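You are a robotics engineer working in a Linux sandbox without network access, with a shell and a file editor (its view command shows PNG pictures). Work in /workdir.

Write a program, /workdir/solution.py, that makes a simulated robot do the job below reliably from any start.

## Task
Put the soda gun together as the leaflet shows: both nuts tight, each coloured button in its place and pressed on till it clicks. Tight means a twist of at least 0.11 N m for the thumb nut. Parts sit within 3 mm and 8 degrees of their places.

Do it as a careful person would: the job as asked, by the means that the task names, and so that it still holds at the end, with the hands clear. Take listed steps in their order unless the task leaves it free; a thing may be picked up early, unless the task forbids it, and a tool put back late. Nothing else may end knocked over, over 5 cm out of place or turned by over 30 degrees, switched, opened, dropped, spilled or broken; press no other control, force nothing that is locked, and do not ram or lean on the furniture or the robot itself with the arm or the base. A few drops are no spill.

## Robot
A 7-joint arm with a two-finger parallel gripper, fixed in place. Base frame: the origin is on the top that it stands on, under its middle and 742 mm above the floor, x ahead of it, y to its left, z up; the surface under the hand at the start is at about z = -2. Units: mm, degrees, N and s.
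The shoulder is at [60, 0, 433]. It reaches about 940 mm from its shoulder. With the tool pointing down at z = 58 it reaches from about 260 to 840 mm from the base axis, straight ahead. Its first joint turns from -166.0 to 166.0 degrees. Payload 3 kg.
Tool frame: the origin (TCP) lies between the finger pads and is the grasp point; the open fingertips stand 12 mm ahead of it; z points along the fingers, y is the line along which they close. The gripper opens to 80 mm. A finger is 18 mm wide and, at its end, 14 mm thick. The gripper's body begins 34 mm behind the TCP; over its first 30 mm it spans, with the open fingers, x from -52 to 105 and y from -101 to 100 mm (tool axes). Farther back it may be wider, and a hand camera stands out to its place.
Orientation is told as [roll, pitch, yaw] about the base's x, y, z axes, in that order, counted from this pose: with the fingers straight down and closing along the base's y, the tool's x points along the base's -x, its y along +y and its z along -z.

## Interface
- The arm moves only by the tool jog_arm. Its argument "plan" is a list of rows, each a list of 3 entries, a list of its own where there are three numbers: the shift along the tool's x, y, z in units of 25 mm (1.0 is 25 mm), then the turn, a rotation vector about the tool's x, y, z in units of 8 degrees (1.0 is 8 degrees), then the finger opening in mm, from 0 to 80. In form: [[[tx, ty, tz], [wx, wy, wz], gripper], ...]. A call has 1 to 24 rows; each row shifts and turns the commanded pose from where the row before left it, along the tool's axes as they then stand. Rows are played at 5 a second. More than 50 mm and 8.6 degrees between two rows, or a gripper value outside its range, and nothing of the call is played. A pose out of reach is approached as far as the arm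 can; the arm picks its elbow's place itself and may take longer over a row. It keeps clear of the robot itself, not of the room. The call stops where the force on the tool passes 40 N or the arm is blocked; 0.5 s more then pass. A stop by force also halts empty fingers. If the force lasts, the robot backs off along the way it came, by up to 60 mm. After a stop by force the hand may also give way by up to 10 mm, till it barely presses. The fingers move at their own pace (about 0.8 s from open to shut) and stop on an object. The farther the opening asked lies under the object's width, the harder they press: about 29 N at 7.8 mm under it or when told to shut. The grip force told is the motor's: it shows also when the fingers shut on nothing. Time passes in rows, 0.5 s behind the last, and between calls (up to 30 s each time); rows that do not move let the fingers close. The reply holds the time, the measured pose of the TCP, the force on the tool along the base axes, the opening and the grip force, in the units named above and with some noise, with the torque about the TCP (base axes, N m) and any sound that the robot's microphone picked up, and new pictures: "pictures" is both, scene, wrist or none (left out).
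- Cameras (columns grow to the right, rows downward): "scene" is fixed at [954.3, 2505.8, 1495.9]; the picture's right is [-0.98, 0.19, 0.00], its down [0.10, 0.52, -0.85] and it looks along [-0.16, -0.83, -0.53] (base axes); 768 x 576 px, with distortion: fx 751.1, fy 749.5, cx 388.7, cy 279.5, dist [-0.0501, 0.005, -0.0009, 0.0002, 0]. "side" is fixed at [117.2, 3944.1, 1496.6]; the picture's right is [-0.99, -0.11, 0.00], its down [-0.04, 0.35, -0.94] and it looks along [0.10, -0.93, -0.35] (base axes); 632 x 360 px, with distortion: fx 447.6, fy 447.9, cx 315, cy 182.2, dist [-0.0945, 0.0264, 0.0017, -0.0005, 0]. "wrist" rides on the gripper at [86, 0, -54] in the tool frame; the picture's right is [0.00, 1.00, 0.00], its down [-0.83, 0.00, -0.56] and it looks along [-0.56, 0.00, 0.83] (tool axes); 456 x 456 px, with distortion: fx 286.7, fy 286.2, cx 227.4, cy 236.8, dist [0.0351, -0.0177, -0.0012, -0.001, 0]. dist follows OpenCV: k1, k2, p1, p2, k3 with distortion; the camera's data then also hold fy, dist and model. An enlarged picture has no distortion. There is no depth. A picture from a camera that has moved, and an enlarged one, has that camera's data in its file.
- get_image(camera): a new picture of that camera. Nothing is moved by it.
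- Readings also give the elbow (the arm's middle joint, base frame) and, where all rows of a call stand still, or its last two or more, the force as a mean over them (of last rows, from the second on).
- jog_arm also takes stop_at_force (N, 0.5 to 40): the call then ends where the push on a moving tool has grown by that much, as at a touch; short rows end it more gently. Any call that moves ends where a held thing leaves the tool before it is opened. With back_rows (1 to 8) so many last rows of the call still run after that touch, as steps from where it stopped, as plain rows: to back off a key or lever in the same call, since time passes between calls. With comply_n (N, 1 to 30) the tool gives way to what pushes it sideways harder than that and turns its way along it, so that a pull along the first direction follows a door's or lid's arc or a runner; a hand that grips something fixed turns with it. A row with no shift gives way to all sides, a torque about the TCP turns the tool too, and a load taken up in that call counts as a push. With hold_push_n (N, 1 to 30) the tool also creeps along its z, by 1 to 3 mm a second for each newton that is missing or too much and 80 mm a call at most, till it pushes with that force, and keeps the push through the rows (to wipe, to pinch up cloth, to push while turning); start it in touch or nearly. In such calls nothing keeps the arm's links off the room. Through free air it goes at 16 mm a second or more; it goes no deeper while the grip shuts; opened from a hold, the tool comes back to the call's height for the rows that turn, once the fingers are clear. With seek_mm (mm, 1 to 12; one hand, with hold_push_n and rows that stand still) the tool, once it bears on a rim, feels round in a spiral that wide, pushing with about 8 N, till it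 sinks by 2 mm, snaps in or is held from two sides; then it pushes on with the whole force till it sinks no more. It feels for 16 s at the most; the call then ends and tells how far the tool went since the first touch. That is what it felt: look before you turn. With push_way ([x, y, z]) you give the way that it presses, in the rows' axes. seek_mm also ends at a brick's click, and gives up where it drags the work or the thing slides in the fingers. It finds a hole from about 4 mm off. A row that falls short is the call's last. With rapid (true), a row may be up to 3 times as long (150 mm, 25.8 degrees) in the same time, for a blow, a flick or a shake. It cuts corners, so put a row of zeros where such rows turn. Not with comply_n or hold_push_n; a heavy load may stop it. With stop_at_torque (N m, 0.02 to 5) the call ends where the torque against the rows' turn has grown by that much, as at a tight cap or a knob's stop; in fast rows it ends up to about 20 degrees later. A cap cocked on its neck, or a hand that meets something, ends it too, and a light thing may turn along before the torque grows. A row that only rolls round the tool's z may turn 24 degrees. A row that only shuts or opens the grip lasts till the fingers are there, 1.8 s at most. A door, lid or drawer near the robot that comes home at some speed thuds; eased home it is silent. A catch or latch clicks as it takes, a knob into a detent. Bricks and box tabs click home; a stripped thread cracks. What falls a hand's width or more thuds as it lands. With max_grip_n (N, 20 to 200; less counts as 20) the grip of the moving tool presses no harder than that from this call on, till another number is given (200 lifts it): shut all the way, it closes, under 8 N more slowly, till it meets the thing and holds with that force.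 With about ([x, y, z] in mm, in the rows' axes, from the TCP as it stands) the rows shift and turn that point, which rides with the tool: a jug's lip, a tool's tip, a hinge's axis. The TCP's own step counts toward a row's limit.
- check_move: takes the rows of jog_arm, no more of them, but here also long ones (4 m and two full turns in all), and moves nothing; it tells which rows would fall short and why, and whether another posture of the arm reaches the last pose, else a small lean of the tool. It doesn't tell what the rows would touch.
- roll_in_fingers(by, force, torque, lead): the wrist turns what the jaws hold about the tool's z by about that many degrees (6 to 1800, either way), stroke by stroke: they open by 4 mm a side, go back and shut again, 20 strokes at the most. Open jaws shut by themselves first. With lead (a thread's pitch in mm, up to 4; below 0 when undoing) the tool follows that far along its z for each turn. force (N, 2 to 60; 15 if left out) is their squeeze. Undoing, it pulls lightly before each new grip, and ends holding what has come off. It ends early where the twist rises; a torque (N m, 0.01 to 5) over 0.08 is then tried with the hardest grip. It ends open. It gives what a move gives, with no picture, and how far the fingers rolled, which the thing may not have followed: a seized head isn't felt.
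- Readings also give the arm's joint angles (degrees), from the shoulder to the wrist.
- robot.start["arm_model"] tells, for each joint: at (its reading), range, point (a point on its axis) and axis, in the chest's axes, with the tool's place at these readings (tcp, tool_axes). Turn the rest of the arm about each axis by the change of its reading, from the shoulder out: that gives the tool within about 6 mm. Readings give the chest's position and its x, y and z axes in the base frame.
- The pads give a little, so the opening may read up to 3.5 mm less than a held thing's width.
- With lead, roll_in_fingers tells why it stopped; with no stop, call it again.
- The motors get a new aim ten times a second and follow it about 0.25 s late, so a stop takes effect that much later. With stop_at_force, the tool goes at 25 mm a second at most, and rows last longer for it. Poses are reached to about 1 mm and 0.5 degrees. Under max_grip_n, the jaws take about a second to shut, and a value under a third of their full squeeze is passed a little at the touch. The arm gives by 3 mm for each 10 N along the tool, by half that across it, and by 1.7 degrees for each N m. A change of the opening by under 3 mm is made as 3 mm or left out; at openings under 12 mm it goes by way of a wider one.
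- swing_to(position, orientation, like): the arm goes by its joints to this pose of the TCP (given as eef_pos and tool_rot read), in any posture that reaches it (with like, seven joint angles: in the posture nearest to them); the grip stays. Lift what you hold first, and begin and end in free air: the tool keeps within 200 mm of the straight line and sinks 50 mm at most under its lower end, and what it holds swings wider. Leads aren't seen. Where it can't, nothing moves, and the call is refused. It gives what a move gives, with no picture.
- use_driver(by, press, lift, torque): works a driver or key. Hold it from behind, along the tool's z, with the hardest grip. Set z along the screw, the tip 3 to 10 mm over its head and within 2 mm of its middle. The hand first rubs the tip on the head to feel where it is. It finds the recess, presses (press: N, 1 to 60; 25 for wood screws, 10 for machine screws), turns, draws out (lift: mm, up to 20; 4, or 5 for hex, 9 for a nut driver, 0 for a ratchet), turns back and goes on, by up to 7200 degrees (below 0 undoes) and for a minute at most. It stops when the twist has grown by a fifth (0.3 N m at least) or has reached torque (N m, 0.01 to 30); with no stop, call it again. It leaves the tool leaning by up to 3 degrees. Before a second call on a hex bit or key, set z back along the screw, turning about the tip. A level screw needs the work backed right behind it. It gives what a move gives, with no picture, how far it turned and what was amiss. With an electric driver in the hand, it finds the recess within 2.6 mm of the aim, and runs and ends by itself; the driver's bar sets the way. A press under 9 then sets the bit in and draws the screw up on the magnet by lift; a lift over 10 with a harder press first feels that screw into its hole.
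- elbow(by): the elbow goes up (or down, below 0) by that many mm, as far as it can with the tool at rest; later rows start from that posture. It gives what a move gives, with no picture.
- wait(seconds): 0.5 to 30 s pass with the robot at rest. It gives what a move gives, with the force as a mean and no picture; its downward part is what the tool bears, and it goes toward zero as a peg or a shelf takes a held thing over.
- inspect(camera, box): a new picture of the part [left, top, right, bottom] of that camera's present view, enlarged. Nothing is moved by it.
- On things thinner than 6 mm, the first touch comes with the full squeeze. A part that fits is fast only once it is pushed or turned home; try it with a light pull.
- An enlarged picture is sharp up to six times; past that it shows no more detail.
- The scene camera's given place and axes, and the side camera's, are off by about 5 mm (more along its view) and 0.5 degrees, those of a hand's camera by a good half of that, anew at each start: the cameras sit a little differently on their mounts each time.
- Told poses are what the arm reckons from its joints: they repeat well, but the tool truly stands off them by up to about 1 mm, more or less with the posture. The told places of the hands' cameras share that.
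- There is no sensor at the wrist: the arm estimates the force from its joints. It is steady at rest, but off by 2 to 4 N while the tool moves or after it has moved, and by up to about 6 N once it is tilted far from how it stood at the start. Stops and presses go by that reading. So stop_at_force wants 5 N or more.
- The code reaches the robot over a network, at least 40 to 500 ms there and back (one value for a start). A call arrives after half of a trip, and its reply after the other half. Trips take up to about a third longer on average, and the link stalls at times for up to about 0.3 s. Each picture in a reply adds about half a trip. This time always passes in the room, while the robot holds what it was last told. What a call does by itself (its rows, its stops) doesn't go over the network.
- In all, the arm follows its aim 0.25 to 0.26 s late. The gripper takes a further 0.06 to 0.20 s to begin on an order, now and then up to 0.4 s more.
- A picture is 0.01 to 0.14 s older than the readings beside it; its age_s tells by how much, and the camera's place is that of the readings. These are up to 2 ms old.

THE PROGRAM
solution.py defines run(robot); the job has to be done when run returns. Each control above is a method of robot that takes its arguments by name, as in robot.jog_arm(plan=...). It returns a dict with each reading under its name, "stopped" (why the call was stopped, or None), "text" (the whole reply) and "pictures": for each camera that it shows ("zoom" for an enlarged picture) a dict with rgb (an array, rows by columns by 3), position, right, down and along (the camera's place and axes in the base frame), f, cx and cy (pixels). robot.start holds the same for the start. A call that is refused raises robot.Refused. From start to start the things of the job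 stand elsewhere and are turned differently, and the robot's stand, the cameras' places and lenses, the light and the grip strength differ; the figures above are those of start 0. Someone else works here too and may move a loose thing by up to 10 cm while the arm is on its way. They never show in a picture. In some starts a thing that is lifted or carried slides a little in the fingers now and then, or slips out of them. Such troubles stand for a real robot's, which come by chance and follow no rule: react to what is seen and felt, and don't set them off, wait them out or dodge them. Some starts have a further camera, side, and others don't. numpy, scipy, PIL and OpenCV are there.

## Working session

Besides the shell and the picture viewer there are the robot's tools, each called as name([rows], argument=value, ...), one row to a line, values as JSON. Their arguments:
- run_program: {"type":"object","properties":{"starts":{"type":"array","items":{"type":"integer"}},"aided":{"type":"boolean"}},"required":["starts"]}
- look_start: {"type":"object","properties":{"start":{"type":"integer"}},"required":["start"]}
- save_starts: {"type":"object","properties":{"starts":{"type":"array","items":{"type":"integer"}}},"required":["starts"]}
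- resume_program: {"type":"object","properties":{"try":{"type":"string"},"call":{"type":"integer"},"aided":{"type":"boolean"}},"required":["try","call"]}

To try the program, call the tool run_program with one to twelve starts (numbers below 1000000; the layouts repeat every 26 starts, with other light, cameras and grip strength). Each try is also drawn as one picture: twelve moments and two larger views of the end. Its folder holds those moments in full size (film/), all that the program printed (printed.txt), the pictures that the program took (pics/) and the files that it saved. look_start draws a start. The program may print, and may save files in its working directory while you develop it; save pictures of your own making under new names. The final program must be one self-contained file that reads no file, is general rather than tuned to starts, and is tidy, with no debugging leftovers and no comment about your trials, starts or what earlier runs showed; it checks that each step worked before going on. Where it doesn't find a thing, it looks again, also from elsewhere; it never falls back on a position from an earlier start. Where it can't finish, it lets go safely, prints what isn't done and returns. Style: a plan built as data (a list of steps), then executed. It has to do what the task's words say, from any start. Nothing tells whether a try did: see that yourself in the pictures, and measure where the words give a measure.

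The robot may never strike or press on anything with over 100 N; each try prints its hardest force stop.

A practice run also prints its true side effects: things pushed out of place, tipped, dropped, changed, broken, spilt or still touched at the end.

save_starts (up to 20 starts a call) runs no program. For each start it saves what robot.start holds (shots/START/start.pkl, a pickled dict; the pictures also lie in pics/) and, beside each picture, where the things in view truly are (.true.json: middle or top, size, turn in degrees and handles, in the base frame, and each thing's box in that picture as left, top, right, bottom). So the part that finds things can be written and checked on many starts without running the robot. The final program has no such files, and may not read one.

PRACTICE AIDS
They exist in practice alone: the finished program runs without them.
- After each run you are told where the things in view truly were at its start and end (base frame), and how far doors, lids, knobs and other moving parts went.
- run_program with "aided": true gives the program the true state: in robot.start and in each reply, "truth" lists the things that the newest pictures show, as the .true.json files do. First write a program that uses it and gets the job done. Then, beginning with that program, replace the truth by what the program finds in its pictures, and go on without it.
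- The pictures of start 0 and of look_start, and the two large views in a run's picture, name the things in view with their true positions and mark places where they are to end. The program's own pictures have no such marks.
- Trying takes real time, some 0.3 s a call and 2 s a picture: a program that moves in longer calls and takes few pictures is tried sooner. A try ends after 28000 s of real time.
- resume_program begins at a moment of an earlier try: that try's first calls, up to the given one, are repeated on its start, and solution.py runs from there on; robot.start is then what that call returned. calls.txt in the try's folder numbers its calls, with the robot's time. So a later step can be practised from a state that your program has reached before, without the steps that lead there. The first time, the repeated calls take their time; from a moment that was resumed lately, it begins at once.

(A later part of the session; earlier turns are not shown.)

```bash
cd /workdir && cat src/50_gun.py src/60_parts.py
```

```text
# ---------------------------------------------------------------- finding the gun

GUN_HEIGHT = 70.0
BORES = np.array([[x, y, 0.0] for y in (-13, 13) for x in (27, 0, -27)])
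STUDS = np.array([[56.0, 0.0, 0.0], [-56.0, 0.0, 0.0]])
BORE_EDGES = joined([circle(bore, 6.75) for bore in BORES])
LABEL_DOTS = np.array([[x, y, 3 - GUN_HEIGHT] for y in (41, 63) for x in (35, 0, -35)])
BASE_PLATE = box((-170, 100), (-45, 81), (-GUN_HEIGHT, 3 - GUN_HEIGHT))
HOSE = [(-160, 0, -15), (-188, -1, -17), (-200, -18, -21), (-205, -60, -30), (-205, -108, -29),
        (-205, -126, -42), (-205, -128, -70)]
GUN_BODY = [box((-68, 68), (-26, 26), (-29, 0)), rod((-150, 0, -15), (-68, 0, -15), 18),
            box((68, 90), (-17, 17), (-42, 0)), box((90, 106), (-11, 11), (-54, -16)),
            box((-119, -111), (-24, 24), (-67, 3)), box((-126, -104), (-22, 22), (-67, -25)),
            box((-60, 60), (-15, 15), (-67, -29)),
            *(rod(start, end, 9) for start, end in zip(HOSE, HOSE[1:]))]
GUN_FITTINGS = [BASE_PLATE, rod(HOSE[-1], HOSE[-1] + 5 * Z, 16),
                *(rod(stud, stud + 15 * Z, 2.5) for stud in STUDS)]


def spot_gun(shot, level):
    """The gun's frame, but for half a turn, from six black spots on a dark face; or None."""
    grey = shot.tone.mean(2)
    bore = 13.5 * shot.focal / (shot.eye[2] - level)
    reach = int(round(0.8 * bore))
    ring = cv2.circle(np.zeros((2 * reach + 1,) * 2, np.uint8), (reach, reach), reach, 1)
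    darker = cv2.GaussianBlur(grey, (0, 0), bore / 8) < 0.7 * cv2.erode(grey, ring)
    middles = cv2.connectedComponentsWithStats(darker.astype(np.uint8))[3][1:]
    spots = shot.on_level(middles, level)
    found = []
    for one, other in combinations(spots, 2):
        size = norm(one - other) / 26
        if abs(size - 1) < 0.15:
            frame = Frame((one + other) / 2, bearing(one - other) + 90)
            gaps = norm(frame.at(size * BORES)[:, None] - spots, axis=2)
            shade = shot.colours(frame.at([[x, 0, 0] for x in (-40, -13, 13, 40)])).mean()
            if gaps.min(1).max() < 4 and shade < 105:
                six = spots[gaps.argmin(1)]
                found.append((shade, Frame(six.mean(0), bearing(BORES[:, 0] @ six))))
    return min(found, key=lambda entry: entry[0])[1] if found else None


def label_contrast(shot, gun):
    """How much brighter the label's dots are than the black between them."""
    between = [[x, y, LABEL_DOTS[0, 2]] for y in (41, 63) for x in (-49, -17, 17, 49)]
    return (np.median(shot.colours(gun.at(LABEL_DOTS)).max(1))
            - np.median(shot.colours(gun.at(between)).max(1)))


def fit_mount(shots, gun):
    """The camera's mount and the gun's frame that fit pictures of the bores from all sides."""
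    def bores(values, shot):
        shot.remount(values[:6])
        return Frame(values[6:9], values[9]).edges(BORE_EDGES)

    sightings = []
    for shot in shots:
        seen = spot_gun(shot, gun.origin[2])
        if seen:
            seen.yaw = gun.yaw + wrap(2 * (seen.yaw - gun.yaw)) / 2
            values, _ = fit(lambda v, _: Frame(v[:3], v[3]).edges(BORE_EDGES),
                            np.r_[seen.origin, seen.yaw], [shot], (3, 1), [10, 10, 10, 3], 1)
            sightings.append((shot, shot.pixels(Frame(values[:3], values[3]).at(BORE_EDGES[0]))))
    if len(sightings) < 4:
        raise Trouble("the bores were not seen from enough sides")
    guess = np.r_[np.zeros(6), gun.origin, gun.yaw]
    slack = np.array([3, 3, 4, 0.3, 0.3, 0.3, 20, 20, 20, 5])
    rough = least_squares(lambda v: np.concatenate(
        [(shot.pixels(bores(v, shot)[0]) - pixels).ravel() / 10 for shot, pixels in sightings]
        + [(v - guess) / slack]), guess, x_scale=slack).x
    values, support = fit(bores, rough, [shot for shot, _ in sightings], (2, 1.5), slack, 1)
    if support < 0.6:
        raise Trouble("the pictures of the gun do not agree")
    return values[:6], Frame(values[6:9], values[9])


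# ---------------------------------------------------------------- the parts


@dataclass(frozen=True)
class Turned:
    """A round kind of part.

    profile: (height, radius) from foot to head. rims: such circles that show inside the outline.
    holds: where it can be gripped, as (from height, to height, width); the best comes first.
    """
    name: str
    count: int
    profile: tuple
    rims: tuple
    holds: tuple

    @property
    def height(self):
        return self.profile[-1][0]

    @property
    def radius(self):
        return max(radius for _, radius in self.profile)

    @property
    def barrels(self):
        return [(low, high, radius) for (low, radius), (high, _) in zip(self.profile, self.profile[1:])
                if high - low > 4]

    @property
    def solids(self):
        return [rod(-self.height / 2 * Z, (min(high + 2.5, self.height) - self.height / 2) * Z, radius)
                for _, high, radius in self.barrels]

    @lru_cache(maxsize=None)
    def outline(self, slant):
        """The edges that show from slant degrees off the axis, toward x."""
        heights, radii = np.array(self.profile).T
        view = turn(slant * Y) @ Z

        def blocked(points, way):
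            rays = points[:, None] + np.geomspace(0.2, 40, 40)[:, None] * way
            within = np.interp(rays[..., 2], heights, radii, 0, 0) - norm(rays[..., :2], axis=2)
            return (within > 0.02).any(1)

        edges = []
        for height, radius in sorted({*self.profile, *self.rims}):
            points, tangents = circle(height * Z, radius, 4 * round(radius))
            shown = ~blocked(points, -view) | ((height, radius) in self.rims)
            edges.append((points[shown], tangents[shown]))
        for (low, high, radius), side in product(self.barrels, (-Y, Y)):
            count = round((high - low) * view[0] / 1.6)
            edges.append(line(radius * side + low * Z, radius * side + high * Z, count))
        points, tangents = joined(edges)
        shown = ~blocked(points, view)
        return points[shown] - self.height / 2 * Z, tangents[shown]

    def edges(self, view):
        points, tangents = self.outline(2 * round(np.degrees(np.arccos(view[2].clip(-1, 1))) / 2))
        x, y = unit(view[:2] + 1e-6)
        spin = np.array([[x, y, 0], [-y, x, 0], [0, 0, 1]])
        return points @ spin, tangents @ spin


class Plate:
    name, count, height, radius = "button plate", 1, 6, 73
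    holds = ((-1.3, 6, 52),)
    solids = [box((-68, 68), (-26, 26), (-3, 3))]
    face = joined([*(circle(bore + 3 * Z, 5.6, 14) for bore in BORES),
                   *(circle(stud + 3 * Z, 3.3, 8) for stud in STUDS), rectangle(-68, 68, -26, 26, 3, 8)])

    def edges(self, view):
        return self.face


VALVE = Turned("valve", 6, ((0, 5), (1.4, 6.5), (17.4, 6.5), (17.5, 5), (33.5, 5), (36, 3.5)),
               ((36, 3.5), (17.4, 6.5), (13.3, 6.5), (5.3, 6.5), (0, 5)),
               ((17.4, 36, 10), (25, 36, 10), (0.5, 17.4, 13)))
NUT = Turned("thumb nut", 2, ((0, 7.8), (2, 7.8), (2.1, 5.7), (7.9, 5.7), (8, 9.3), (17.5, 9.3), (19, 8.55)),
             ((19, 8.55), (2, 7.8), (0, 7.8), (0, 3)), ((8, 19, 19), (11.5, 19, 19)))
BUTTON = Turned("button", 6, ((0, 8), (11.8, 8), (13, 6.85)),
                ((13, 6.85), (0, 8), (0, 5.3)), ((0.5, 13, 16), (5.5, 7.5, 16)))
PLATE = Plate()
PLATE_REST = box((-55, 55), (-36, 36), (-20, -3))
KINDS = (VALVE, PLATE, NUT, BUTTON)


@dataclass(eq=False)
class Part:
    """Its z runs from foot to head.

    score: how well the pictures bear it out. sunk: the height up to which it is hidden.
    """
    kind: object
    middle: np.ndarray
    axes: np.ndarray
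    score: float = 0.0
    colour: np.ndarray = None
    sunk: float = -1.0

    @property
    def axis(self):
        return self.axes[:, 2]

    @property
    def stance(self):
        """1 if it stands, 0 if it lies on its side, -1 if it stands on its head."""
        return round(self.axis[2])

    @property
    def solids(self):
        return [solid.moved(self.middle, self.axes) for solid in self.kind.solids]

    def at(self, height):
        return self.middle + (height - self.kind.height / 2) * self.axis

    def moved(self, place, axes):
        return replace(self, middle=place + axes @ self.middle, axes=axes @ self.axes)

    def relative_to(self, place, axes):
        return self.moved(-place @ axes, axes.T)

    def nudged(self, change):
        return replace(self, middle=self.middle + change[:3], axes=turn(change[3:]) @ self.axes)

    def edges(self, eye, like=None):
        """The edges that show from the eye; like: a nearby pose that decides which ones those are."""
        like = like or self
        points, tangents = self.kind.edges(unit(eye - like.middle) @ like.axes)
        shown = points[:, 2] > self.sunk - self.kind.height / 2
        return self.middle + points[shown] @ self.axes.T, tangents[shown] @ self.axes.T


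def standing(kind, foot, yaw=0.0):
    return Part(kind, foot + kind.height / 2 * Z, turn(yaw * Z))


def rests(kind, stances=(1, 0, -1)):
    """The ways in which a part of that kind can rest on the origin."""
    if kind is PLATE:
        return [standing(kind, height * Z, yaw) for height in (0, 14) for yaw in range(0, 180, 4)]
    upright = standing(kind, np.zeros(3))
    lying = [Part(kind, kind.radius * Z, axes_about(heading(float(angle))))
             for angle in range(0, 360, 10 if kind is VALVE else 20)]
    ways = [upright, replace(upright, axes=turn(180 * X)), *lying]
    return [part for part in ways if part.stance in stances]


# ---------------------------------------------------------------- finding things on the table

ON_TABLE = np.diag([2, 2, 1, 0, 0, 6.0])[[0, 1, 5, 2]]
LIKELY, CERTAIN = 0.24, 0.36  # scores


def edge_field(image):
    """The edges as complex numbers: the angle is twice the edge's, the size 1 on a clear edge."""
    tone = np.log(image.clip(0) + 40)
    slopes = (cv2.Scharr(tone, -1, 0, 1) - 1j * cv2.Scharr(tone, -1, 1, 0)) / 32
    nearby = cv2.dilate((np.abs(slopes) ** 2).sum(2), np.ones((3, 3)))
    return (slopes ** 2).sum(2) / (nearby + 0.035 ** 2)


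def flattened(shot, grid):
    """The picture as it falls on a level grid of points."""
    blur = 0.45 * norm(grid[0, 1] - grid[0, 0]) * shot.scale(grid.mean((0, 1)))
    tone = cv2.GaussianBlur(shot.rgb, (0, 0), np.clip(blur, 0.4, 8))
    return sample(tone, shot.pixels(grid), cv2.INTER_CUBIC)


def level_grid(frame, xs, ys, z):
    return frame.at(np.stack(np.broadcast_arrays(xs, ys[:, None], z), -1))


def spot_parts(shots, area, half, shapes, taken):
    """Where the shapes may rest within half (x, y) of the area's origin; the likeliest first."""
    lift, rim = 10.0, 76
    cell = int(np.clip(min(shot.eye[2] - area.origin[2] for shot in shots) / 9, 20, 40))
    counts = np.ceil(2 * np.array(half) / cell).astype(int)
    xs, ys = (np.arange(-rim, count * cell + rim) - count * cell // 2 for count in counts)
    grid = level_grid(area, xs, ys, lift)
    views = [(area.local(shot.eye), edge_field(flattened(shot, grid)), shot.shows(grid)) for shot in shots]
    busy = np.any([(np.abs(field) > 0.6) & shown for _, field, shown in views], 0)
    views = [(eye, sliding_window_view(field * shown, (cell, cell)),
              sliding_window_view(shown, (cell, cell))) for eye, field, shown in views]
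    found = []
    for column, row in product(*(rim + cell * np.arange(count) for count in counts)):
        if (busy[row - 8:row + cell + 8, column - 8:column + cell + 8].sum() < 15
                or clearance(grid[row:row + cell:6, column:column + cell:6], taken).max() < shapes[0].kind.radius / 4):
            continue
        agreed, seen = np.zeros((2, len(shapes), cell, cell))
        for (eye, field, shown), (index, shape) in product(views, enumerate(shapes)):
            eye = eye - [xs[column + cell // 2], ys[row + cell // 2], 0]
            points, tangents = shape.edges(eye)
            rays = np.stack([points, points + 0.1 * tangents]) - eye
            here, ahead = (eye + rays * (lift - eye[2]) / rays[..., 2:]) @ [1, 1j, 0]
            at = (row + here.imag.round().astype(int).clip(-rim, rim),
                  column + here.real.round().astype(int).clip(-rim, rim))
            expected = np.exp(-2j * np.angle(ahead - here)).astype(np.complex64)
            agreed[index] += np.tensordot(expected, field[at], 1).real / len(here)
            seen[index] += shown[at].sum(0, np.uint8) / len(here)
        scores = agreed / (seen + 0.3)
        best = scores.max(0)
        for y, x in np.argwhere((best > 0.18) & (best == cv2.dilate(best, np.ones((11, 11))))):
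            shape = replace(shapes[scores[:, y, x].argmax()], score=best[y, x])
            found.append(shape.moved(area.at([xs[column + x], ys[row + y], 0]), turn(area.yaw * Z)))
    return sorted(found, key=lambda part: -part.score)


def slide(part, shot, slack=1.5, normal=None):
    """The part, moved by up to slack mm to where the picture bears it out best.

    It is moved in the plane with that normal, or else across the line of sight.
    """
    points, tangents = part.edges(shot.eye)
    pixels, normals = shot.across(points, tangents)
    step, reach = shot.scale(part.middle) / 2, round(2 * slack)
    corner = pixels.min(0) - step * (reach + 2)
    cells = ((pixels - corner) / step).round().astype(int).clip(0, 600)
    grid = corner + step * np.stack(np.meshgrid(*map(np.arange, cells.max(0) + reach + 3)), -1)
    field = edge_field(sample(cv2.GaussianBlur(shot.rgb, (0, 0), max(0.45 * step, 0.5)), grid, cv2.INTER_CUBIC))
    around = sliding_window_view(field, (2 * reach + 1,) * 2)[cells[:, 1] - reach, cells[:, 0] - reach]
    shown = shot.shows(points)
    scores = np.tensordot(shown * (normals @ [1j, 1]) ** 2, around, 1).real
    row, column = np.unravel_index(scores.argmax(), scores.shape)
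    ray = unit(part.middle - shot.eye)
    shift = shot.axes[:, :2] @ [column - reach, row - reach] / 2
    normal = ray if normal is None else normal
    return replace(part, middle=part.middle + shift - ray * (normal @ shift) / (normal @ ray),
                   score=scores.max() / max(shown.sum(), 0.6 * len(points)))


def likeliest(parts):
    return max(parts, key=lambda part: part.score)


def refine(part, shots, freedom, reaches=(1.5, 0.7, 0.4)):
    """The part, laid closely on the pictures.

    freedom: rows of (shift, turn); each is a way in which the part may be off, by a likely amount.
    """
    values, _ = fit(lambda v, shot: part.nudged(v @ freedom).edges(shot.eye, part),
                    np.zeros(len(freedom)), shots, reaches, np.ones(len(freedom)))
    part = part.nudged(values @ freedom)
    return replace(part, score=np.mean([slide(part, shot).score for shot in shots]))


def recognise(shots, area, half, kinds, taken):
    """The parts of these kinds that seem to rest in the area, outside the solids that are taken."""
    found = []
    for kind in kinds:
        for guess in spot_parts(shots, area, half, rests(kind), taken)[:10]:
            if clearance(guess.middle, taken) > 2.5:
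                found.append(refine(guess, shots, ON_TABLE, (2, 1)))
    return sorted(found, key=lambda part: -part.score)


def tint(colour):
    """A colour without its brightness."""
    return np.divide(colour, np.sum(colour) + 1e-6)


def spot_leaflet(shots, table):
    """Solids round the leaflet and what is kept beside it, from its foot: a long edge on the table."""
    xs, ys = np.arange(-450, 450, 1.5), np.arange(-440, -110, 1.5)
    grid = level_grid(table, xs, ys, 0)
    shown = [shot.shows(grid) for shot in shots]
    field = sum(edge_field(flattened(shot, grid)) * seen for shot, seen in zip(shots, shown))
    field = field / np.maximum(sum(shown), 1.5)
    lines = []
    for angle in np.arange(-25, 25, 0.25):
        rows = np.arange(len(ys))[:, None] + np.round(xs * np.tan(np.radians(angle)) / 1.5).astype(int)
        fits = (field[rows.clip(0, len(ys) - 1), np.arange(len(xs))] * np.exp(-2j * np.radians(angle))).real
        total = np.cumsum(np.where((rows > 0) & (rows < len(ys) - 1), fits, 0) - 0.45, 1)
        runs = total - np.minimum.accumulate(total, 1)
        row, last = np.unravel_index(runs.argmax(), runs.shape)
        lines.append((runs.max(), ys[row], angle, xs[total[row, :last + 1].argmin()], xs[last]))
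    _, y, angle, first, last = max(lines)
    if last - first < 300:
        raise Trouble("the leaflet was not found")
    ends = np.array([first - 15, last + 15]) / np.cos(np.radians(angle))
    sheet = box(ends, (-200, 0), (-20, 320)).moved(np.zeros(3), turn(18 * X))
    foot = Frame(table.at([0, y, 0]), table.yaw + angle)
    return foot.solids([sheet, box(ends, (-230, -100), (0, 305)), box((last, 700), (-230, -50), (0, 120))])


def spot_rack(shots, table):
    """The blue valve stand as a list of one solid; an empty list if there is none."""
    grid = level_grid(table, np.arange(104, 460, 2), np.arange(-180, 220, 2), 14)
    votes = 0
    for shot in shots:
        red, _, blue = np.moveaxis(shot.colours(grid), -1, 0)
        votes = votes + shot.shows(grid) * np.sign(blue - 1.25 * red)
    outlines = cv2.findContours((votes > 0).astype(np.uint8), cv2.RETR_EXTERNAL, cv2.CHAIN_APPROX_SIMPLE)[0]
    patches = [cv2.minAreaRect(outline) for outline in outlines if cv2.contourArea(outline) > 900]
    return [Solid(grid[round(y), round(x)] - 7 * Z, turn((table.yaw + angle) * Z), np.array([*size, 7]) + 1)
            for (x, y), size, angle in patches]
```

```bash
cd /workdir && cat src/70_bench.py src/80_scout.py
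```

```text
# ---------------------------------------------------------------- getting about

PALM_SKIN = np.concatenate([solid.skin(12) for solid in PALM])
# Ever wider ways round: least height, least and greatest radius, share of the tilt that is kept.
DETOURS = ((0, 0, 999, 1), (120, 0, 999, 1), (160, 330, 740, 1), (200, 380, 680, 1), (230, 400, 640, 0),
           (400, 430, 620, 0))


@lru_cache(maxsize=None)
def finger_skin(opening):
    return np.concatenate([solid.skin(5) for solid in fingers(opening)])


class Bench:
    """What is known to stand where."""

    def __init__(self, gun):
        self.gun = gun
        self.table = Frame(gun.origin - GUN_HEIGHT * Z, gun.yaw)
        self.screens = STAND + gun.solids(GUN_BODY)
        self.furniture = self.table.solids([box((-400, 400), (-500, -230), (0, 300))])
        self.low_things = gun.solids(GUN_FITTINGS)
        self.loose, self.fitted = [], []

    def floor(self, points):
        """The height of the table or the gun's base plate under the points."""
        local = self.gun.local(points) - BASE_PLATE.middle
        return self.table.origin[2] + 3.0 * (np.abs(local) < BASE_PLATE.half)[..., :2].all(-1)

    def missing(self):
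        """The kinds of which not every part is accounted for."""
        known = [part.kind for part in self.loose + self.fitted]
        return [kind for kind in KINDS if known.count(kind) < kind.count]

    def obstacles(self, but=None):
        parts = [solid for part in self.loose + self.fitted if part is not but for solid in part.solids]
        return self.screens + self.furniture + self.low_things + parts

    def free_sight(self, point, eyes):
        """How far the lines of sight from the eyes to the point stay from all that could hide it."""
        rays = point + np.geomspace(14, 300, 30)[:, None] * unit(eyes - point)[..., None, :]
        return clearance(rays, self.screens + self.furniture).min(-1)


class Pilot:
    """Chooses poses that are clear and within reach, and takes the hand there."""

    def __init__(self, arm, bench):
        self.arm, self.bench = arm, bench
        self.held = None  # the part between the fingers, in the tool's frame

    def hand_room(self, place, axes, obstacles, opening, load=None):
        """How far the hand and its load stay from the obstacles, at the least."""
        def placed(points):
            return place[:, None] + points @ axes.transpose(0, 2, 1)

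        palm, pads = placed(PALM_SKIN), placed(finger_skin(round(opening)))
        gaps = [clearance(palm, obstacles, 30) - 2, clearance(pads, obstacles, 30),
                palm[..., 2] - self.bench.floor(palm) - 2, 6 * (pads[..., 2] - self.bench.floor(pads))]
        if load:
            skin = np.concatenate([solid.skin(8) for solid in load.solids])
            gaps.append(clearance(placed(skin), obstacles, 30) + 6)
        return min(gap.min() for gap in gaps)

    def room_along(self, path, *conditions):
        """The same along straight lines through poses, of which the last is likely the tightest."""
        def room(poses):
            return self.hand_room(poses[:, :3], hand_axes(poses[:, 3], poses[:, 4]), *conditions)

        at_end = room(path[-1:])
        return at_end if at_end < 0.5 or len(path) == 1 else room(stations(path, 9))

    def arm_room(self, postures):
        """How far wrist and forearm stay from the table and the large things, in each posture."""
        place, axes, pivots, hinges = self.arm.linkage.frames(postures)
        links = np.concatenate([np.linspace(place - 137 * axes[..., 2], place - 247 * axes[..., 2], 4),
                                np.linspace(pivots[:, 5], pivots[:, 3], 6),
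                                [pivots[:, 5] + 45 * hinges[:, 5], pivots[:, 5] - 45 * hinges[:, 5]]])
        gaps = clearance(links, self.bench.screens + self.bench.furniture)
        return np.minimum(gaps, links[..., 2] - self.bench.floor(links)).min(0) - 58

    def posture_for(self, path):
        """The best posture at the path's first pose from which the arm can follow it, or None."""
        linkage, rated = self.arm.linkage, []
        ends = linkage.postures_for(path[-1])
        if len(ends):
            rooms = self.arm_room(ends)
            costs = linkage.discomfort(ends) + 3 * (20 - rooms).clip(0)
            rated = [ends[index] for index in costs.argsort() if rooms[index] > 0]
        starts = (start for end in rated for start in linkage.solve(path[0], end[None])
                  if np.abs(start - end).max() < 40 and self.arm_room(start[None])[0] > 0)
        return next(starts, None)

    def route(self, goal, last):
        """Postures that lead to the goal and its posture, as low as is safe."""
        arm, top = self.arm, self.bench.table.origin[2]
        obstacles = self.bench.obstacles() + [box((-2e3, 2e3), (-2e3, 2e3), (top - 200, top + 40))]

        def rooms(postures):
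            hand = self.hand_room(*arm.linkage.frames(postures)[:2], obstacles, arm.width, self.held)
            return np.array([hand, self.arm_room(postures).min()])

        ends = np.array([arm.joints, last])
        needed = np.minimum(20, rooms(ends) - 1)
        for height, near, far, lean in DETOURS:
            over = np.array([arm.pose, goal]) * [1, 1, 1, 1, lean]
            offsets = over[:, :2] - SHOULDER[:2]
            over[:, :2] = SHOULDER[:2] + unit(offsets) * norm(offsets, axis=1)[:, None].clip(near, far)
            over[:, 2] = over[:, 2].clip(top + height)
            stops = [stop for pose, end in zip(over, ends) for stop in arm.linkage.solve(pose, end[None])
                     if np.abs(stop - end).max() > 1]
            if (rooms(stations([ends[0], *stops, last], 2 / LEVERS)) >= needed).all():
                return [*stops, last]
        raise NoWay("no clear way was found")

    def approach(self, paths, costs, room):
        """Goes to the first pose of the best of the paths, and gives that path's index.

        room(index) tells how many mm a path has to spare; the fewer, the more it costs.
        """
        costs = (costs + strain(paths.reshape(-1, 5)).reshape(len(paths), -1).max(1)
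                 + np.abs(wrap(paths[:, 0, 3] - self.arm.pose[3])) / 200)
        queue = sorted((cost, True, index) for index, cost in enumerate(costs) if np.isfinite(cost))
        failed = np.zeros((0, 5))
        while queue and len(failed) < 150:
            cost, unchecked, index = heapq.heappop(queue)
            path = paths[index]
            if (np.abs(failed - path[-1]) < [12, 12, 12, 1, 1]).all(1).any():
                continue
            if unchecked:
                spare = room(index)
                if spare > 0.5:
                    heapq.heappush(queue, (cost + max(20 / spare - 2, 0), False, index))
                continue
            posture = self.posture_for(path)
            if posture is not None:
                with suppress(NoWay):
                    for stop in self.route(path[0], posture):
                        self.arm.swing(stop)
                    return index
            failed = np.r_[failed, path[-1:]]
        raise NoWay("no clear way was found")

    def visit(self, poses, costs):
        """Takes the open hand to the best of the poses that are well above the table."""
        obstacles, top = self.bench.obstacles(), self.bench.table.origin[2]
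        self.arm.open_wide()
        self.approach(poses[:, None], np.where(poses[:, 2] > top + 70, costs, np.inf),
                      lambda index: self.room_along(poses[[index]], obstacles, 80) - 10)

    def look(self, point, radius, distance, others=(), side=None):
        """A slanting picture of the point, from another direction than the other shots."""
        farther, yaws, tilts = choices((0, 60, 130, 230), range(0, 360, 15), (-20, -10, 0, 10, 20, 30))
        poses = view_poses(point, distance + farther, yaws, tilts)
        eyes = eyes_at(poses)
        ways = unit(eyes - point)
        costs = farther / 100 + np.abs(tilts) / 15 + (18 - self.bench.free_sight(point, eyes)).clip(0) / 2
        for shot in others:
            costs += 8 * (0.7 - norm(ways - unit(shot.eye - point), axis=1)).clip(0)
        if side is not None:
            costs -= 4 * ways @ side
        self.visit(poses, costs)
        return self.snapshot(point, radius)

    def snapshot(self, point, radius):
        """A picture from here, with all ruled out that stands before the point."""
        shot = self.arm.shoot(point, radius)
        ray = point + np.outer((0, 10), unit(shot.eye - point))
        return shot.hide([solid for solid in self.bench.screens
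                          if radius > 100 or np.diff(solid.distance(ray))[0] < 0])


# ---------------------------------------------------------------- looking about

TILES = [(x, y, 0) for row, y in enumerate((-150, 30, 210)) for x in (-365, -135, 95, 325)[::(-1) ** row]]
COLOURS = {"yellow": (205, 180, 45), "orange": (220, 115, 35), "blue": (45, 75, 185),
           "red": (190, 40, 35), "white": (205, 205, 205), "green": (50, 145, 80)}


def sight_gun(arm):
    """Looks round from high up till the gun is seen; gives its rough frame and a close picture."""
    def swing_to_any(poses):
        postures = np.concatenate([arm.linkage.postures_for(pose) for pose in poses])
        if len(postures):
            arm.swing(postures[arm.linkage.discomfort(postures).round(-1).argmin()])

    arm.opening = 80.0
    arm.move(np.r_[arm.place[:2], max(arm.place[2], 430), arm.pose[3:]])
    first = bearing(arm.place - SHOULDER) + 20
    for way in sorted((25, -45, 80), key=lambda angle: abs(angle - first)) + [50, -10, -80]:
        swing_to_any([np.r_[SHOULDER + 430 * heading(way), way, 24]])
        gun = spot_gun(arm.shoot(), GUN_HEIGHT - 4)
        if gun:
            swing_to_any(view_poses(gun.origin, distance, bearing(gun.origin - SHOULDER), 30)
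                         for distance in (400, 460, 340))
            shot = arm.shoot(gun.origin, 110)
            gun = spot_gun(shot, gun.origin[2])
        if gun:
            return max((Frame(gun.origin, gun.yaw + half) for half in (0, 180)),
                       key=lambda frame: label_contrast(shot, frame)), shot
    raise Trouble("the gun was not found")


def measure_gun(arm):
    """Circles the gun, to learn both where it is and how the camera sits on the hand."""
    gun, shot = sight_gun(arm)
    pilot, shots, way = Pilot(arm, Bench(gun)), [shot], bearing(gun.origin - SHOULDER)
    changes = choices((0, -40, -80), (0, -15, 15), (0, -10, 10, 20))
    for view in ((260, 0, 0), (170, 0, 30), (150, -75, 0), (160, 5, -15), (150, 85, 0),
                 (160, 165, -15), (180, 165, 25), (260, 100, 0)):
        distances, yaws, tilts = (changes.T + view).T
        pilot.visit(view_poses(gun.origin, distances, way + yaws, tilts), [0.1, 0.3, 0.4] @ np.abs(changes))
        shots.append(arm.shoot(gun.origin, 60))
    arm.mount, gun = fit_mount(shots, gun)
    return gun


class Scout:
    """Finds what stands on the table."""

    def __init__(self, pilot):
        self.pilot, self.bench = pilot, pilot.bench
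        self.last_seen = []  # parts that were lost from sight, as they were last known
        self.sweeps = 0

    def map_furniture(self):
        table, shots = self.bench.table, []
        for x, y in ((-150, -210), (130, -210), (220, -20)):
            shots.append(self.pilot.look(table.at([x, y, 0]), 330, 500, side=table.along(Y) / 2))
        self.bench.furniture = spot_leaflet(shots, table)
        self.bench.low_things += spot_rack(shots, table)

    def sweep(self, points, half):
        """Pictures the table round the points from two sides; gives what may be missing parts."""
        side = heading(self.bench.table.yaw + 90 + 50 * self.sweeps)
        self.sweeps += 1
        tiles = [(point, []) for point in points]
        for way in (1, -1):
            for point, shots in tiles[::way]:
                offset = (point - SHOULDER) * [1, 1, 0]
                aim = point + 10 * Z + unit(offset) * (np.clip(norm(offset), 200, 830) - norm(offset))
                with suppress(NoWay):
                    shots.append(self.pilot.look(aim, 150, 380, shots, way * side))
        return [part for point, shots in tiles if shots
                for part in recognise(shots, Frame(point, self.bench.table.yaw), half,
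                                      self.bench.missing(), self.bench.obstacles())]

    def examine(self, guess):
        """Looks closely from two sides, and notes the part that is there; tells whether one was."""
        shots = []
        for _ in range(2):
            shots.append(self.pilot.look(guess.middle, 38 + guess.kind.radius, 165 + guess.kind.radius, shots))
        area = Frame(np.r_[guess.middle[:2], self.bench.floor(guess.middle)], 0)
        kinds = [PLATE] if guess.kind is PLATE else [VALVE, NUT, BUTTON]
        for part in recognise(shots, area, (20, 20), kinds, self.bench.obstacles())[:1]:
            if part.score > CERTAIN and part.kind in self.bench.missing():
                spots = circle(part.middle, 3, 8)[0]
                colour = np.median([shot.colours(spots) for shot in shots], (0, 1))
                self.bench.loose.append(replace(part, colour=colour))
                return True
        return False

    def follow_up(self, guesses):
        """Examines the likeliest guesses, till several in a row have come to nothing."""
        misses = 0
        for guess in sorted(guesses, key=lambda part: -part.score):
            if (misses < 5 and guess.score > LIKELY and guess.kind in self.bench.missing()
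                    and clearance(guess.middle, self.bench.obstacles()) > 0):
                misses += 1
                with suppress(NoWay):
                    misses *= not self.examine(guess)

    def take_stock(self):
        """Searches for the parts that are missing: where they were, round there, then everywhere."""
        table, lost, self.last_seen = self.bench.table, self.last_seen, []
        self.follow_up(lost)
        nearby = [np.r_[part.middle[:2], table.origin[2]] for part in lost]
        for points, half in ((nearby, (130, 130)), *[(table.at(TILES), (118, 93))] * 2):
            if self.bench.missing() and len(points):
                self.follow_up(self.sweep(points, half))

    def lose(self, part, shift=0):
        """Notes that the part is no longer where it was thought to be, but perhaps so far from there."""
        if part in self.bench.loose:
            self.bench.loose.remove(part)
        middle = np.r_[part.middle[:2], self.bench.floor(part.middle) + 10] + shift
        self.last_seen.append(replace(part, middle=middle, score=1.0))

    def find(self, kind, colour):
        """The loose parts of that kind; of buttons, the one of that colour."""
        self.take_stock()
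        parts = [part for part in self.bench.loose if part.kind is kind]
        if colour and parts:
            buttons = parts + [part for part in self.bench.fitted if part.kind is kind]
            gaps = [[norm(tint(part.colour) - tint(rgb)) ** 2 for rgb in COLOURS.values()] for part in buttons]
            parts = [buttons[index] for index, name in zip(*linear_sum_assignment(gaps))
                     if list(COLOURS)[name] == colour and buttons[index] in parts]
        if not parts:
            raise Trouble(f"the {kind.name} was not found")
        return parts
```

```bash
cd /workdir && cat src/85_handler.py src/90_fitter.py
```

```text
# ---------------------------------------------------------------- picking up and putting down

GRIP_TILTS = (0, 15, -15, 28, -28, 38, 45, 52)
REST_TILTS = (-28, 55)  # at which the hand can set a part on the table
WAYS_OUT = np.array([(0, 25), (22, 22), (35, 4)])  # first backward and upward by these, then straight up
LIFT = 55.0
TOUCH = 7.0


def upright_tilt(axis):
    """The hand's tilt at which an axis, given in the tool's frame, points up."""
    return np.degrees(np.arctan2(axis[..., 0], -axis[..., 2]))


def rest_tilt(axis):
    """The tilt that stands a held part upright, or that lays it down if it is held head down."""
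    tilt = upright_tilt(axis)
    return np.where(np.abs(tilt) > 100, tilt - 90 * np.sign(tilt), tilt)


def grips(part):
    """All ways to take the part: the paths down to it, the openings for them, and their costs."""
    kind = part.kind
    lengthwise = bearing(part.axes[:, 0] if kind is PLATE else part.axis)
    turns = range(0, 360, 10 if part.stance and kind is not PLATE else 180)
    asides = (0, -11, 11, -22, 22) if kind is PLATE else (0, -5, 5)
    hold, yaws, tilts, aside, way, margin = choices(range(len(kind.holds)), lengthwise + turns, GRIP_TILTS,
                                                    asides, range(len(WAYS_OUT)), (18, 7))
    low, high, width = np.array(kind.holds)[hold.astype(int)].T
    if part.stance:
        tips = part.at((low + 2.5 if part.stance > 0 else high - 2.5)[:, None])
    else:
        tips = part.at((0.4 * low + 0.6 * high)[:, None]) + (2 - kind.radius) * Z
    axes = hand_axes(yaws, tilts)
    pads = tips + np.outer(9 * np.abs(axes[:, 2]).sum(1), Z) + aside[:, None] * heading(yaws)
    backward, upward = WAYS_OUT[way.astype(int)].T
    back = (backward * np.sign(tilts + 1))[:, None] * heading(yaws)
    poses = poses_for(pads, 3 * Z, yaws, tilts)
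    paths = np.stack([shifted(poses, back + LIFT * Z), shifted(poses, back + np.outer(upward, Z)), poses], 1)
    later = rest_tilt(part.axis @ axes)
    costs = (3 * hold + np.abs(tilts) / 8 + np.abs(aside) / 2 + 1.5 * way + 1.5 * (margin < 10)
             + np.abs(later - later.clip(*REST_TILTS)) / 2
             + 12 * (part.stance < 1) * (np.abs(later - tilts) < 45))
    return paths, width + margin, costs


class Handler:
    """Takes parts from the table, and lowers them on to things."""

    def __init__(self, pilot, scout):
        self.pilot, self.scout, self.arm, self.bench = pilot, scout, pilot.arm, pilot.bench
        self.way_out, self.clear_height = [], None  # back to free air: through these poses, then up

    def pick(self, part):
        """Takes the part, after a last look at it from above the grip."""
        arm, pilot = self.arm, self.pilot
        paths, openings, costs = grips(part)
        hidden = self.bench.free_sight(part.middle, eyes_at(paths[:, 0])) < 6
        obstacles = self.bench.obstacles(but=part)

        def room(index):
            load = part.relative_to(paths[index, -1, :3], hand_axes(*paths[index, -1, 3:]))
            return pilot.room_along(paths[index], obstacles, openings[index], load)

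        arm.open_wide()
        index = pilot.approach(paths, costs + 3 * hidden, room)
        seen = part if hidden[index] else self.look_again(part)
        self.bench.loose.remove(part)
        hover, near, pose = shifted(paths[index], seen.middle - part.middle)
        self.way_out, self.clear_height = [near], hover[2]
        try:
            arm.grip(openings[index])
            arm.move(near, shifted(pose, 3 * unit(near - pose)[:3]), stop_at_force=12)
            arm.move(pose, step=1.5, stop_at_force=12)
            held = seen.relative_to(arm.place, arm.axes)
            arm.grip(0)
            if not any(-4 < arm.width - width < 1.5 for _, _, width in part.kind.holds):
                raise Trouble(f"the fingers missed the {part.kind.name}")
        except Trouble:
            self.scout.lose(seen)
            arm.grip(openings[index])
            raise
        pilot.held = held.nudged(np.r_[-held.middle[1] * Y, 0, 0, 0])
        if part.kind is PLATE:
            self.bench.low_things.append(PLATE_REST.moved(part.middle, part.axes))
        self.rise()

    def drag(self, part):
        """Draws a part that cannot be gripped toward open ground, with the shut fingers on its top."""
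        arm, obstacles = self.arm, self.bench.obstacles(but=part)
        ways, yaws, aside, beside = choices(range(0, 360, 30), range(0, 360, 10), (0, -5, 5), (0, -10, 10))
        shifts = (16 if part.kind is PLATE else 32) * heading(ways)
        top = part.middle + (part.kind.height / 2 if part.stance else part.kind.radius) * Z
        poses = poses_for(top, np.c_[aside, beside, 0 * yaws + 12], yaws, 0 * yaws)
        paths = np.stack([shifted(poses, LIFT * Z), poses, shifted(poses, shifts)], 1)
        costs = (np.hypot(aside, beside) - clearance(top + shifts + 35 * Z, obstacles)) / 4
        blocked = clearance(part.middle + shifts, obstacles) < min(part.kind.radius, 10) + 3
        arm.grip(0)
        index = self.pilot.approach(paths, np.where(blocked, np.inf, costs),
                                    lambda index: self.pilot.room_along(paths[index], obstacles, 0))
        hover, pose, _ = paths[index]
        self.scout.lose(part, shifts[index] / 2)
        self.clear_height = hover[2]
        arm.move(shifted(pose, 4 * Z), stop_at_force=12)
        arm.go(shifted(pose, -6 * Z), step=0.6, stop_at_force=5)
        arm.move(shifted(arm.pose, shifts[index] - 1.5 * Z), step=3, stop_at_force=20)
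        self.rise()

    def look_again(self, part):
        """The part as it is seen from here; it is given up as lost if it has gone."""
        shot = self.pilot.snapshot(part.middle, 22 + part.kind.radius)
        seen = refine(slide(part, shot, 3, Z), [shot], ON_TABLE[:3], (1, 0.5))
        if seen.score < CERTAIN - 0.06 or norm(seen.middle - part.middle) > 3:
            self.scout.lose(part)
            raise Trouble(f"the {part.kind.name} is no longer where it was")
        return seen

    def check_grip(self):
        """Looks how the held part sits between the fingers."""
        arm = self.arm
        part = self.pilot.held.moved(arm.place, arm.axes)
        shot = arm.shoot(part.middle, 20 + part.kind.radius)
        closing, still = arm.axes[:, 1], np.zeros(3)
        slid = likeliest(slide(part.nudged(np.r_[still, lean * closing]), shot, 12) for lean in range(-40, 41, 8))
        freedom = np.array([np.r_[np.cross(closing, Z), still], np.r_[closing / 2, still],
                            np.r_[still, 2 * closing], np.r_[2 * Z, still]])
        seen = refine(part, [shot], freedom[:3])
        if slid.score > seen.score + 0.05 or norm(seen.middle - part.middle) > 2:
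            seen = refine(slid, [shot], freedom)
        if seen.score < LIKELY:
            raise Trouble(f"the {part.kind.name} does not sit well in the fingers")
        self.pilot.held = seen.relative_to(arm.place, arm.axes)

    def carry(self, targets, yaws, tilt, opening, costs=0):
        """Brings the held part's middle above the best of the targets, and gives that target."""
        held, obstacles = self.pilot.held, self.bench.obstacles()
        poses = poses_for(targets, held.middle, yaws, np.full(len(yaws), tilt))
        paths = np.stack([shifted(poses, LIFT * Z), poses], 1)
        return targets[self.pilot.approach(
            paths, costs, lambda index: self.pilot.room_along(paths[index], obstacles, opening))]

    def lower(self, target, tilt, free, depth):
        """Lowers the held part: quickly till it is free mm above the target, then feeling its way."""
        arm = self.arm
        pose = poses_for(target, self.pilot.held.middle, bearing(arm.aim_axes[:, 1]) - 90, tilt)
        self.clear_height = pose[2] + LIFT
        arm.move(shifted(pose, (free + 15) * Z), shifted(pose, (free + 2) * Z), step=12)
        arm.move(shifted(pose, free * Z), step=1.5)
        arm.go(shifted(pose, (free - depth) * Z), step=1.2, stop_at_force=TOUCH)

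    def height_above(self, target):
        return (self.arm.place + self.arm.axes @ self.pilot.held.middle - target)[2]

    def feel_in(self):
        """Feels round for the seat, with a part that bears on its rim."""
        self.arm.hold_still(3, hold_push_n=8, seek_mm=4, push_way=(-Z @ self.arm.axes).tolist())

    def let_go(self, opening):
        self.arm.grip(opening)
        self.pilot.held = None
        self.rise()

    def rise(self):
        """Takes the hand back into free air."""
        if self.clear_height is not None:
            poses = self.way_out or [np.r_[self.arm.aim_place, self.arm.pose[3:]]]
            self.way_out = []
            self.arm.move(*poses, np.r_[poses[-1][:2], self.clear_height, poses[-1][3:]], step=12)
            self.clear_height = None

    def set_down(self):
        """Puts the held part on a free spot of the table, from where it can be taken anew."""
        held, table = self.pilot.held, self.bench.table
        tilt = rest_tilt(held.axis).clip(*REST_TILTS)
        upward = (hand_axes(0, tilt) @ held.axis)[2]
        height = abs(upward) * held.kind.height / 2 + np.sqrt(max(1 - upward ** 2, 0)) * held.kind.radius
        xs, ys, yaws = choices(range(-360, 361, 30), range(-150, 241, 30), range(0, 360, 45))
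        spots = table.at(np.c_[xs, ys, np.full(len(xs), height)])
        free = clearance(spots, self.bench.obstacles(), 200) - held.kind.radius
        costs = ((80 - free).clip(0) / 8 + np.hypot(xs, ys) / 200
                 + np.abs(norm((spots - SHOULDER)[:, :2], axis=1) - 480) / 100)
        opening = self.arm.width + 20
        spot = self.carry(spots, yaws, tilt, opening, np.where(free > 25, costs, np.inf))
        self.lower(spot, tilt, 10, 14)
        self.scout.lose(replace(held, middle=spot))
        self.let_go(opening)

    def recover(self):
        """Gets the hand back into free air, and empties it."""
        self.arm.hold_still(2)
        if self.pilot.held and self.arm.width < 4:
            self.scout.lose(self.pilot.held.moved(self.arm.place, self.arm.axes))
            self.pilot.held = None
        self.rise()
        if self.pilot.held:
            with suppress(Trouble):
                self.check_grip()
            self.set_down()


# ---------------------------------------------------------------- putting the gun together

TIGHT = 0.16  # N m
PRESS = 33.0
TRIES = 7


@dataclass(frozen=True)
class Fitting:
    """How a kind of part goes on. Heights are counted from where the part ends up.

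    entry: where it first meets the gun. release: down to where the fingers take it.
    caught: below which it is surely in or on its seat. rest: the most that is left once it is let go.
    """
    entry: float
    release: float
    caught: float
    rest: float
    opening: float


FITTINGS = {VALVE: Fitting(18, 8, 14, 3, 18), PLATE: Fitting(18, -2, 6, 2.5, 68),
            NUT: Fitting(9, 2, 7.6, 8.2, 27), BUTTON: Fitting(8, 0, 5, 4.5, 22)}


@dataclass(frozen=True)
class Seat:
    """Where the foot of a part ends up, in the gun's frame."""
    kind: object
    foot: tuple
    colour: str = None


class Fitter:
    """The actions that the plan is made of. Each raises Trouble unless it is seen to have worked."""

    def __init__(self, robot):
        self.arm = Arm(robot)
        self.bench = self.pilot = self.scout = self.handler = None
        self.offered = {}  # the part that was last brought to each seat

    def find_gun(self):
        self.bench = Bench(measure_gun(self.arm))
        self.pilot = Pilot(self.arm, self.bench)
        self.scout = Scout(self.pilot)
        self.handler = Handler(self.pilot, self.scout)
        self.scout.map_furniture()

    def seated(self, seat):
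        """The part as it is to end up."""
        return standing(seat.kind, self.bench.gun.at(seat.foot), self.bench.gun.yaw)

    def height_on(self, seat):
        """How much too high the part on the seat is; infinite if none is seen there."""
        part, radius = replace(self.seated(seat), sunk=-1 - seat.foot[2]), 18 + seat.kind.radius
        shots = []
        while len(shots) < 3:
            shots.append(self.pilot.look(part.at(seat.kind.height), radius, 170, shots) if shots
                         else self.pilot.snapshot(part.at(seat.kind.height), radius))
            toward = (shots[-1].eye - part.middle) * [1, 1, 0]
            seen = likeliest(slide(part.moved(lift * Z, np.eye(3)), shots[-1], 2, toward) for lift in (0, 3, 6))
            if seen.score > 0.3:
                return (seen.middle - part.middle)[2]
        return np.inf

    def fetch(self, seat):
        """Takes a part for the seat, the one with most room round it first."""
        parts = self.scout.find(seat.kind, seat.colour)
        parts.sort(key=lambda part: -clearance(part.middle + 15 * Z, self.bench.obstacles(but=part)))
        for part in parts:
            with suppress(NoWay):
                self.handler.pick(part)
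                return
        self.handler.drag(parts[0])
        raise Trouble(f"the {seat.kind.name} had to be drawn clear first")

    def offer(self, seat):
        """Lowers the held part on to its seat, and lets it go once it has caught."""
        handler, pilot, fitting = self.handler, self.pilot, FITTINGS[seat.kind]
        target = self.seated(seat).middle
        yaws = self.bench.gun.yaw + np.arange(0, 360, 180 if seat.kind is PLATE else 7.5)
        handler.carry(np.tile(target + max(fitting.release, 0) * Z, (len(yaws), 1)), yaws,
                      upright_tilt(pilot.held.axis), fitting.opening)
        handler.check_grip()
        tilt = upright_tilt(pilot.held.axis)
        if abs(tilt - self.arm.pose[4]) > 12:
            raise Trouble(f"the {seat.kind.name} has turned in the fingers")
        self.offered[seat] = pilot.held
        handler.lower(target, tilt, fitting.entry + 4, fitting.entry + 4 - fitting.release)
        if handler.height_above(target) > fitting.caught:
            handler.feel_in()
        if handler.height_above(target) > fitting.caught:
            raise Trouble(f"the {seat.kind.name} did not go on")
        handler.let_go(fitting.opening)

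    def put_on(self, seat):
        """Fetches a part and puts it on its seat."""
        rest = FITTINGS[seat.kind].rest
        if seat not in self.offered or self.height_on(seat) > rest:
            self.fetch(seat)
            self.offer(seat)
            if self.height_on(seat) > rest:
                self.scout.lose(self.seated(seat))
                raise Trouble(f"the {seat.kind.name} is not on its seat")
        self.bench.fitted.append(replace(self.seated(seat), colour=self.offered[seat].colour))

    def reach_down(self, tips, opening):
        """Brings the upright fingers' tips down to that point, and gives their pose."""
        self.arm.grip(opening)
        yaws = self.arm.pose[3] + np.arange(0, 360, 15)
        poses = poses_for(tips, 12 * Z, yaws, 0 * yaws)
        paths = np.stack([shifted(poses, 45 * Z), poses], 1)
        solids = self.bench.screens + self.bench.furniture
        _, pose = paths[self.pilot.approach(
            paths, 0, lambda index: self.pilot.room_along(paths[index], solids, opening))]
        self.handler.clear_height = pose[2] + 45
        self.arm.move(shifted(pose, 14 * Z), step=12)
        self.arm.move(pose, step=3, stop_at_force=12)
        return pose

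    def run_down(self, seat):
        """Rolls the nut down its stud, till it is seen on the plate and the twist has risen."""
        firm = False
        for _ in range(8):
            height = self.height_on(seat)
            if firm and height < 1.5:
                return
            if height > FITTINGS[NUT].rest:
                self.bench.fitted.pop()
                self.put_on(seat)
            self.reach_down(self.seated(seat).at(15 + np.clip(height, 0, 5) / 2), 32)
            firm = self.arm.roll(by=900, lead=0.8, torque=TIGHT)
            self.handler.rise()
        raise Trouble("the nut does not go down")

    def tighten(self, seat):
        """Turns the nut on with the hardest grip till the fingers slip, and then tries its twist."""
        arm = self.arm
        self.reach_down(self.seated(seat).at(14.2), 29)
        for _ in range(4):
            arm.twist(arm.linkage.low[6] + 65 - arm.joints[6])
            arm.grip(0)
            arm.twist(180)
            arm.grip(29)
        firm = arm.roll(by=360, torque=TIGHT - 0.03)
        self.handler.rise()
        if not firm:
            raise Trouble("the nut is not tight yet")

    def press(self, seat):
        """Presses the button on with the shut fingers, and listens for its click."""
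        self.arm.heard = ""
        pose = self.reach_down(self.seated(seat).at(BUTTON.height + 6), 0)
        self.arm.go(shifted(pose, -20 * Z), step=1, stop_at_force=PRESS)
        self.handler.rise()
        clicked = "snap" in self.arm.heard or "click" in self.arm.heard
        if self.height_on(seat) > (2.5 if clicked else 0.8):
            raise Trouble("the button has not clicked home")

    def stand_clear(self):
        self.pilot.look(self.bench.gun.origin, 100, 330)

    def recover(self):
        if self.handler:
            self.handler.recover()


@dataclass(frozen=True)
class Step:
    name: str
    action: object
    arguments: tuple = ()


def make_plan():
    """The leaflet's steps, in its order."""
    valves = [Seat(VALVE, tuple(bore - 18 * Z)) for bore in BORES]
    nuts = [Seat(NUT, tuple(stud + 6 * Z)) for stud in STUDS]
    buttons = [Seat(BUTTON, tuple(bore + 10 * Z), colour) for bore, colour in zip(BORES, COLOURS)]
    plan = [Step("find the gun", Fitter.find_gun)]
    for number, seat in enumerate(valves, 1):
        plan += [Step(f"put in valve {number}", Fitter.put_on, (seat,))]
    plan += [Step("put on the button plate", Fitter.put_on, (Seat(PLATE, (0, 0, 0)),))]
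    for number, seat in enumerate(nuts, 1):
        plan += [Step(f"put on thumb nut {number}", Fitter.put_on, (seat,)),
                 Step(f"run down thumb nut {number}", Fitter.run_down, (seat,)),
                 Step(f"tighten thumb nut {number}", Fitter.tighten, (seat,))]
    for seat in buttons:
        plan += [Step(f"put on the {seat.colour} button", Fitter.put_on, (seat,)),
                 Step(f"press the {seat.colour} button home", Fitter.press, (seat,))]
    return plan + [Step("take the hand away", Fitter.stand_clear)]


def carry_out(step, fitter, setbacks):
    """Tries the step several times, and tells whether it was done."""
    for _ in range(TRIES):
        try:
            step.action(fitter, *step.arguments)
            return True
        except setbacks as setback:
            print(f"{step.name}: {setback}")
        for _ in range(3):
            with suppress(*setbacks):
                fitter.recover()
                break
    return False


def run(robot):
    fitter, plan = Fitter(robot), make_plan()
    for index, step in enumerate(plan):
        if not carry_out(step, fitter, (Trouble, robot.Refused)):
            print("Not done: " + "; ".join(left.name for left in plan[index:]))
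            return
    print("The soda gun is put together.")
```

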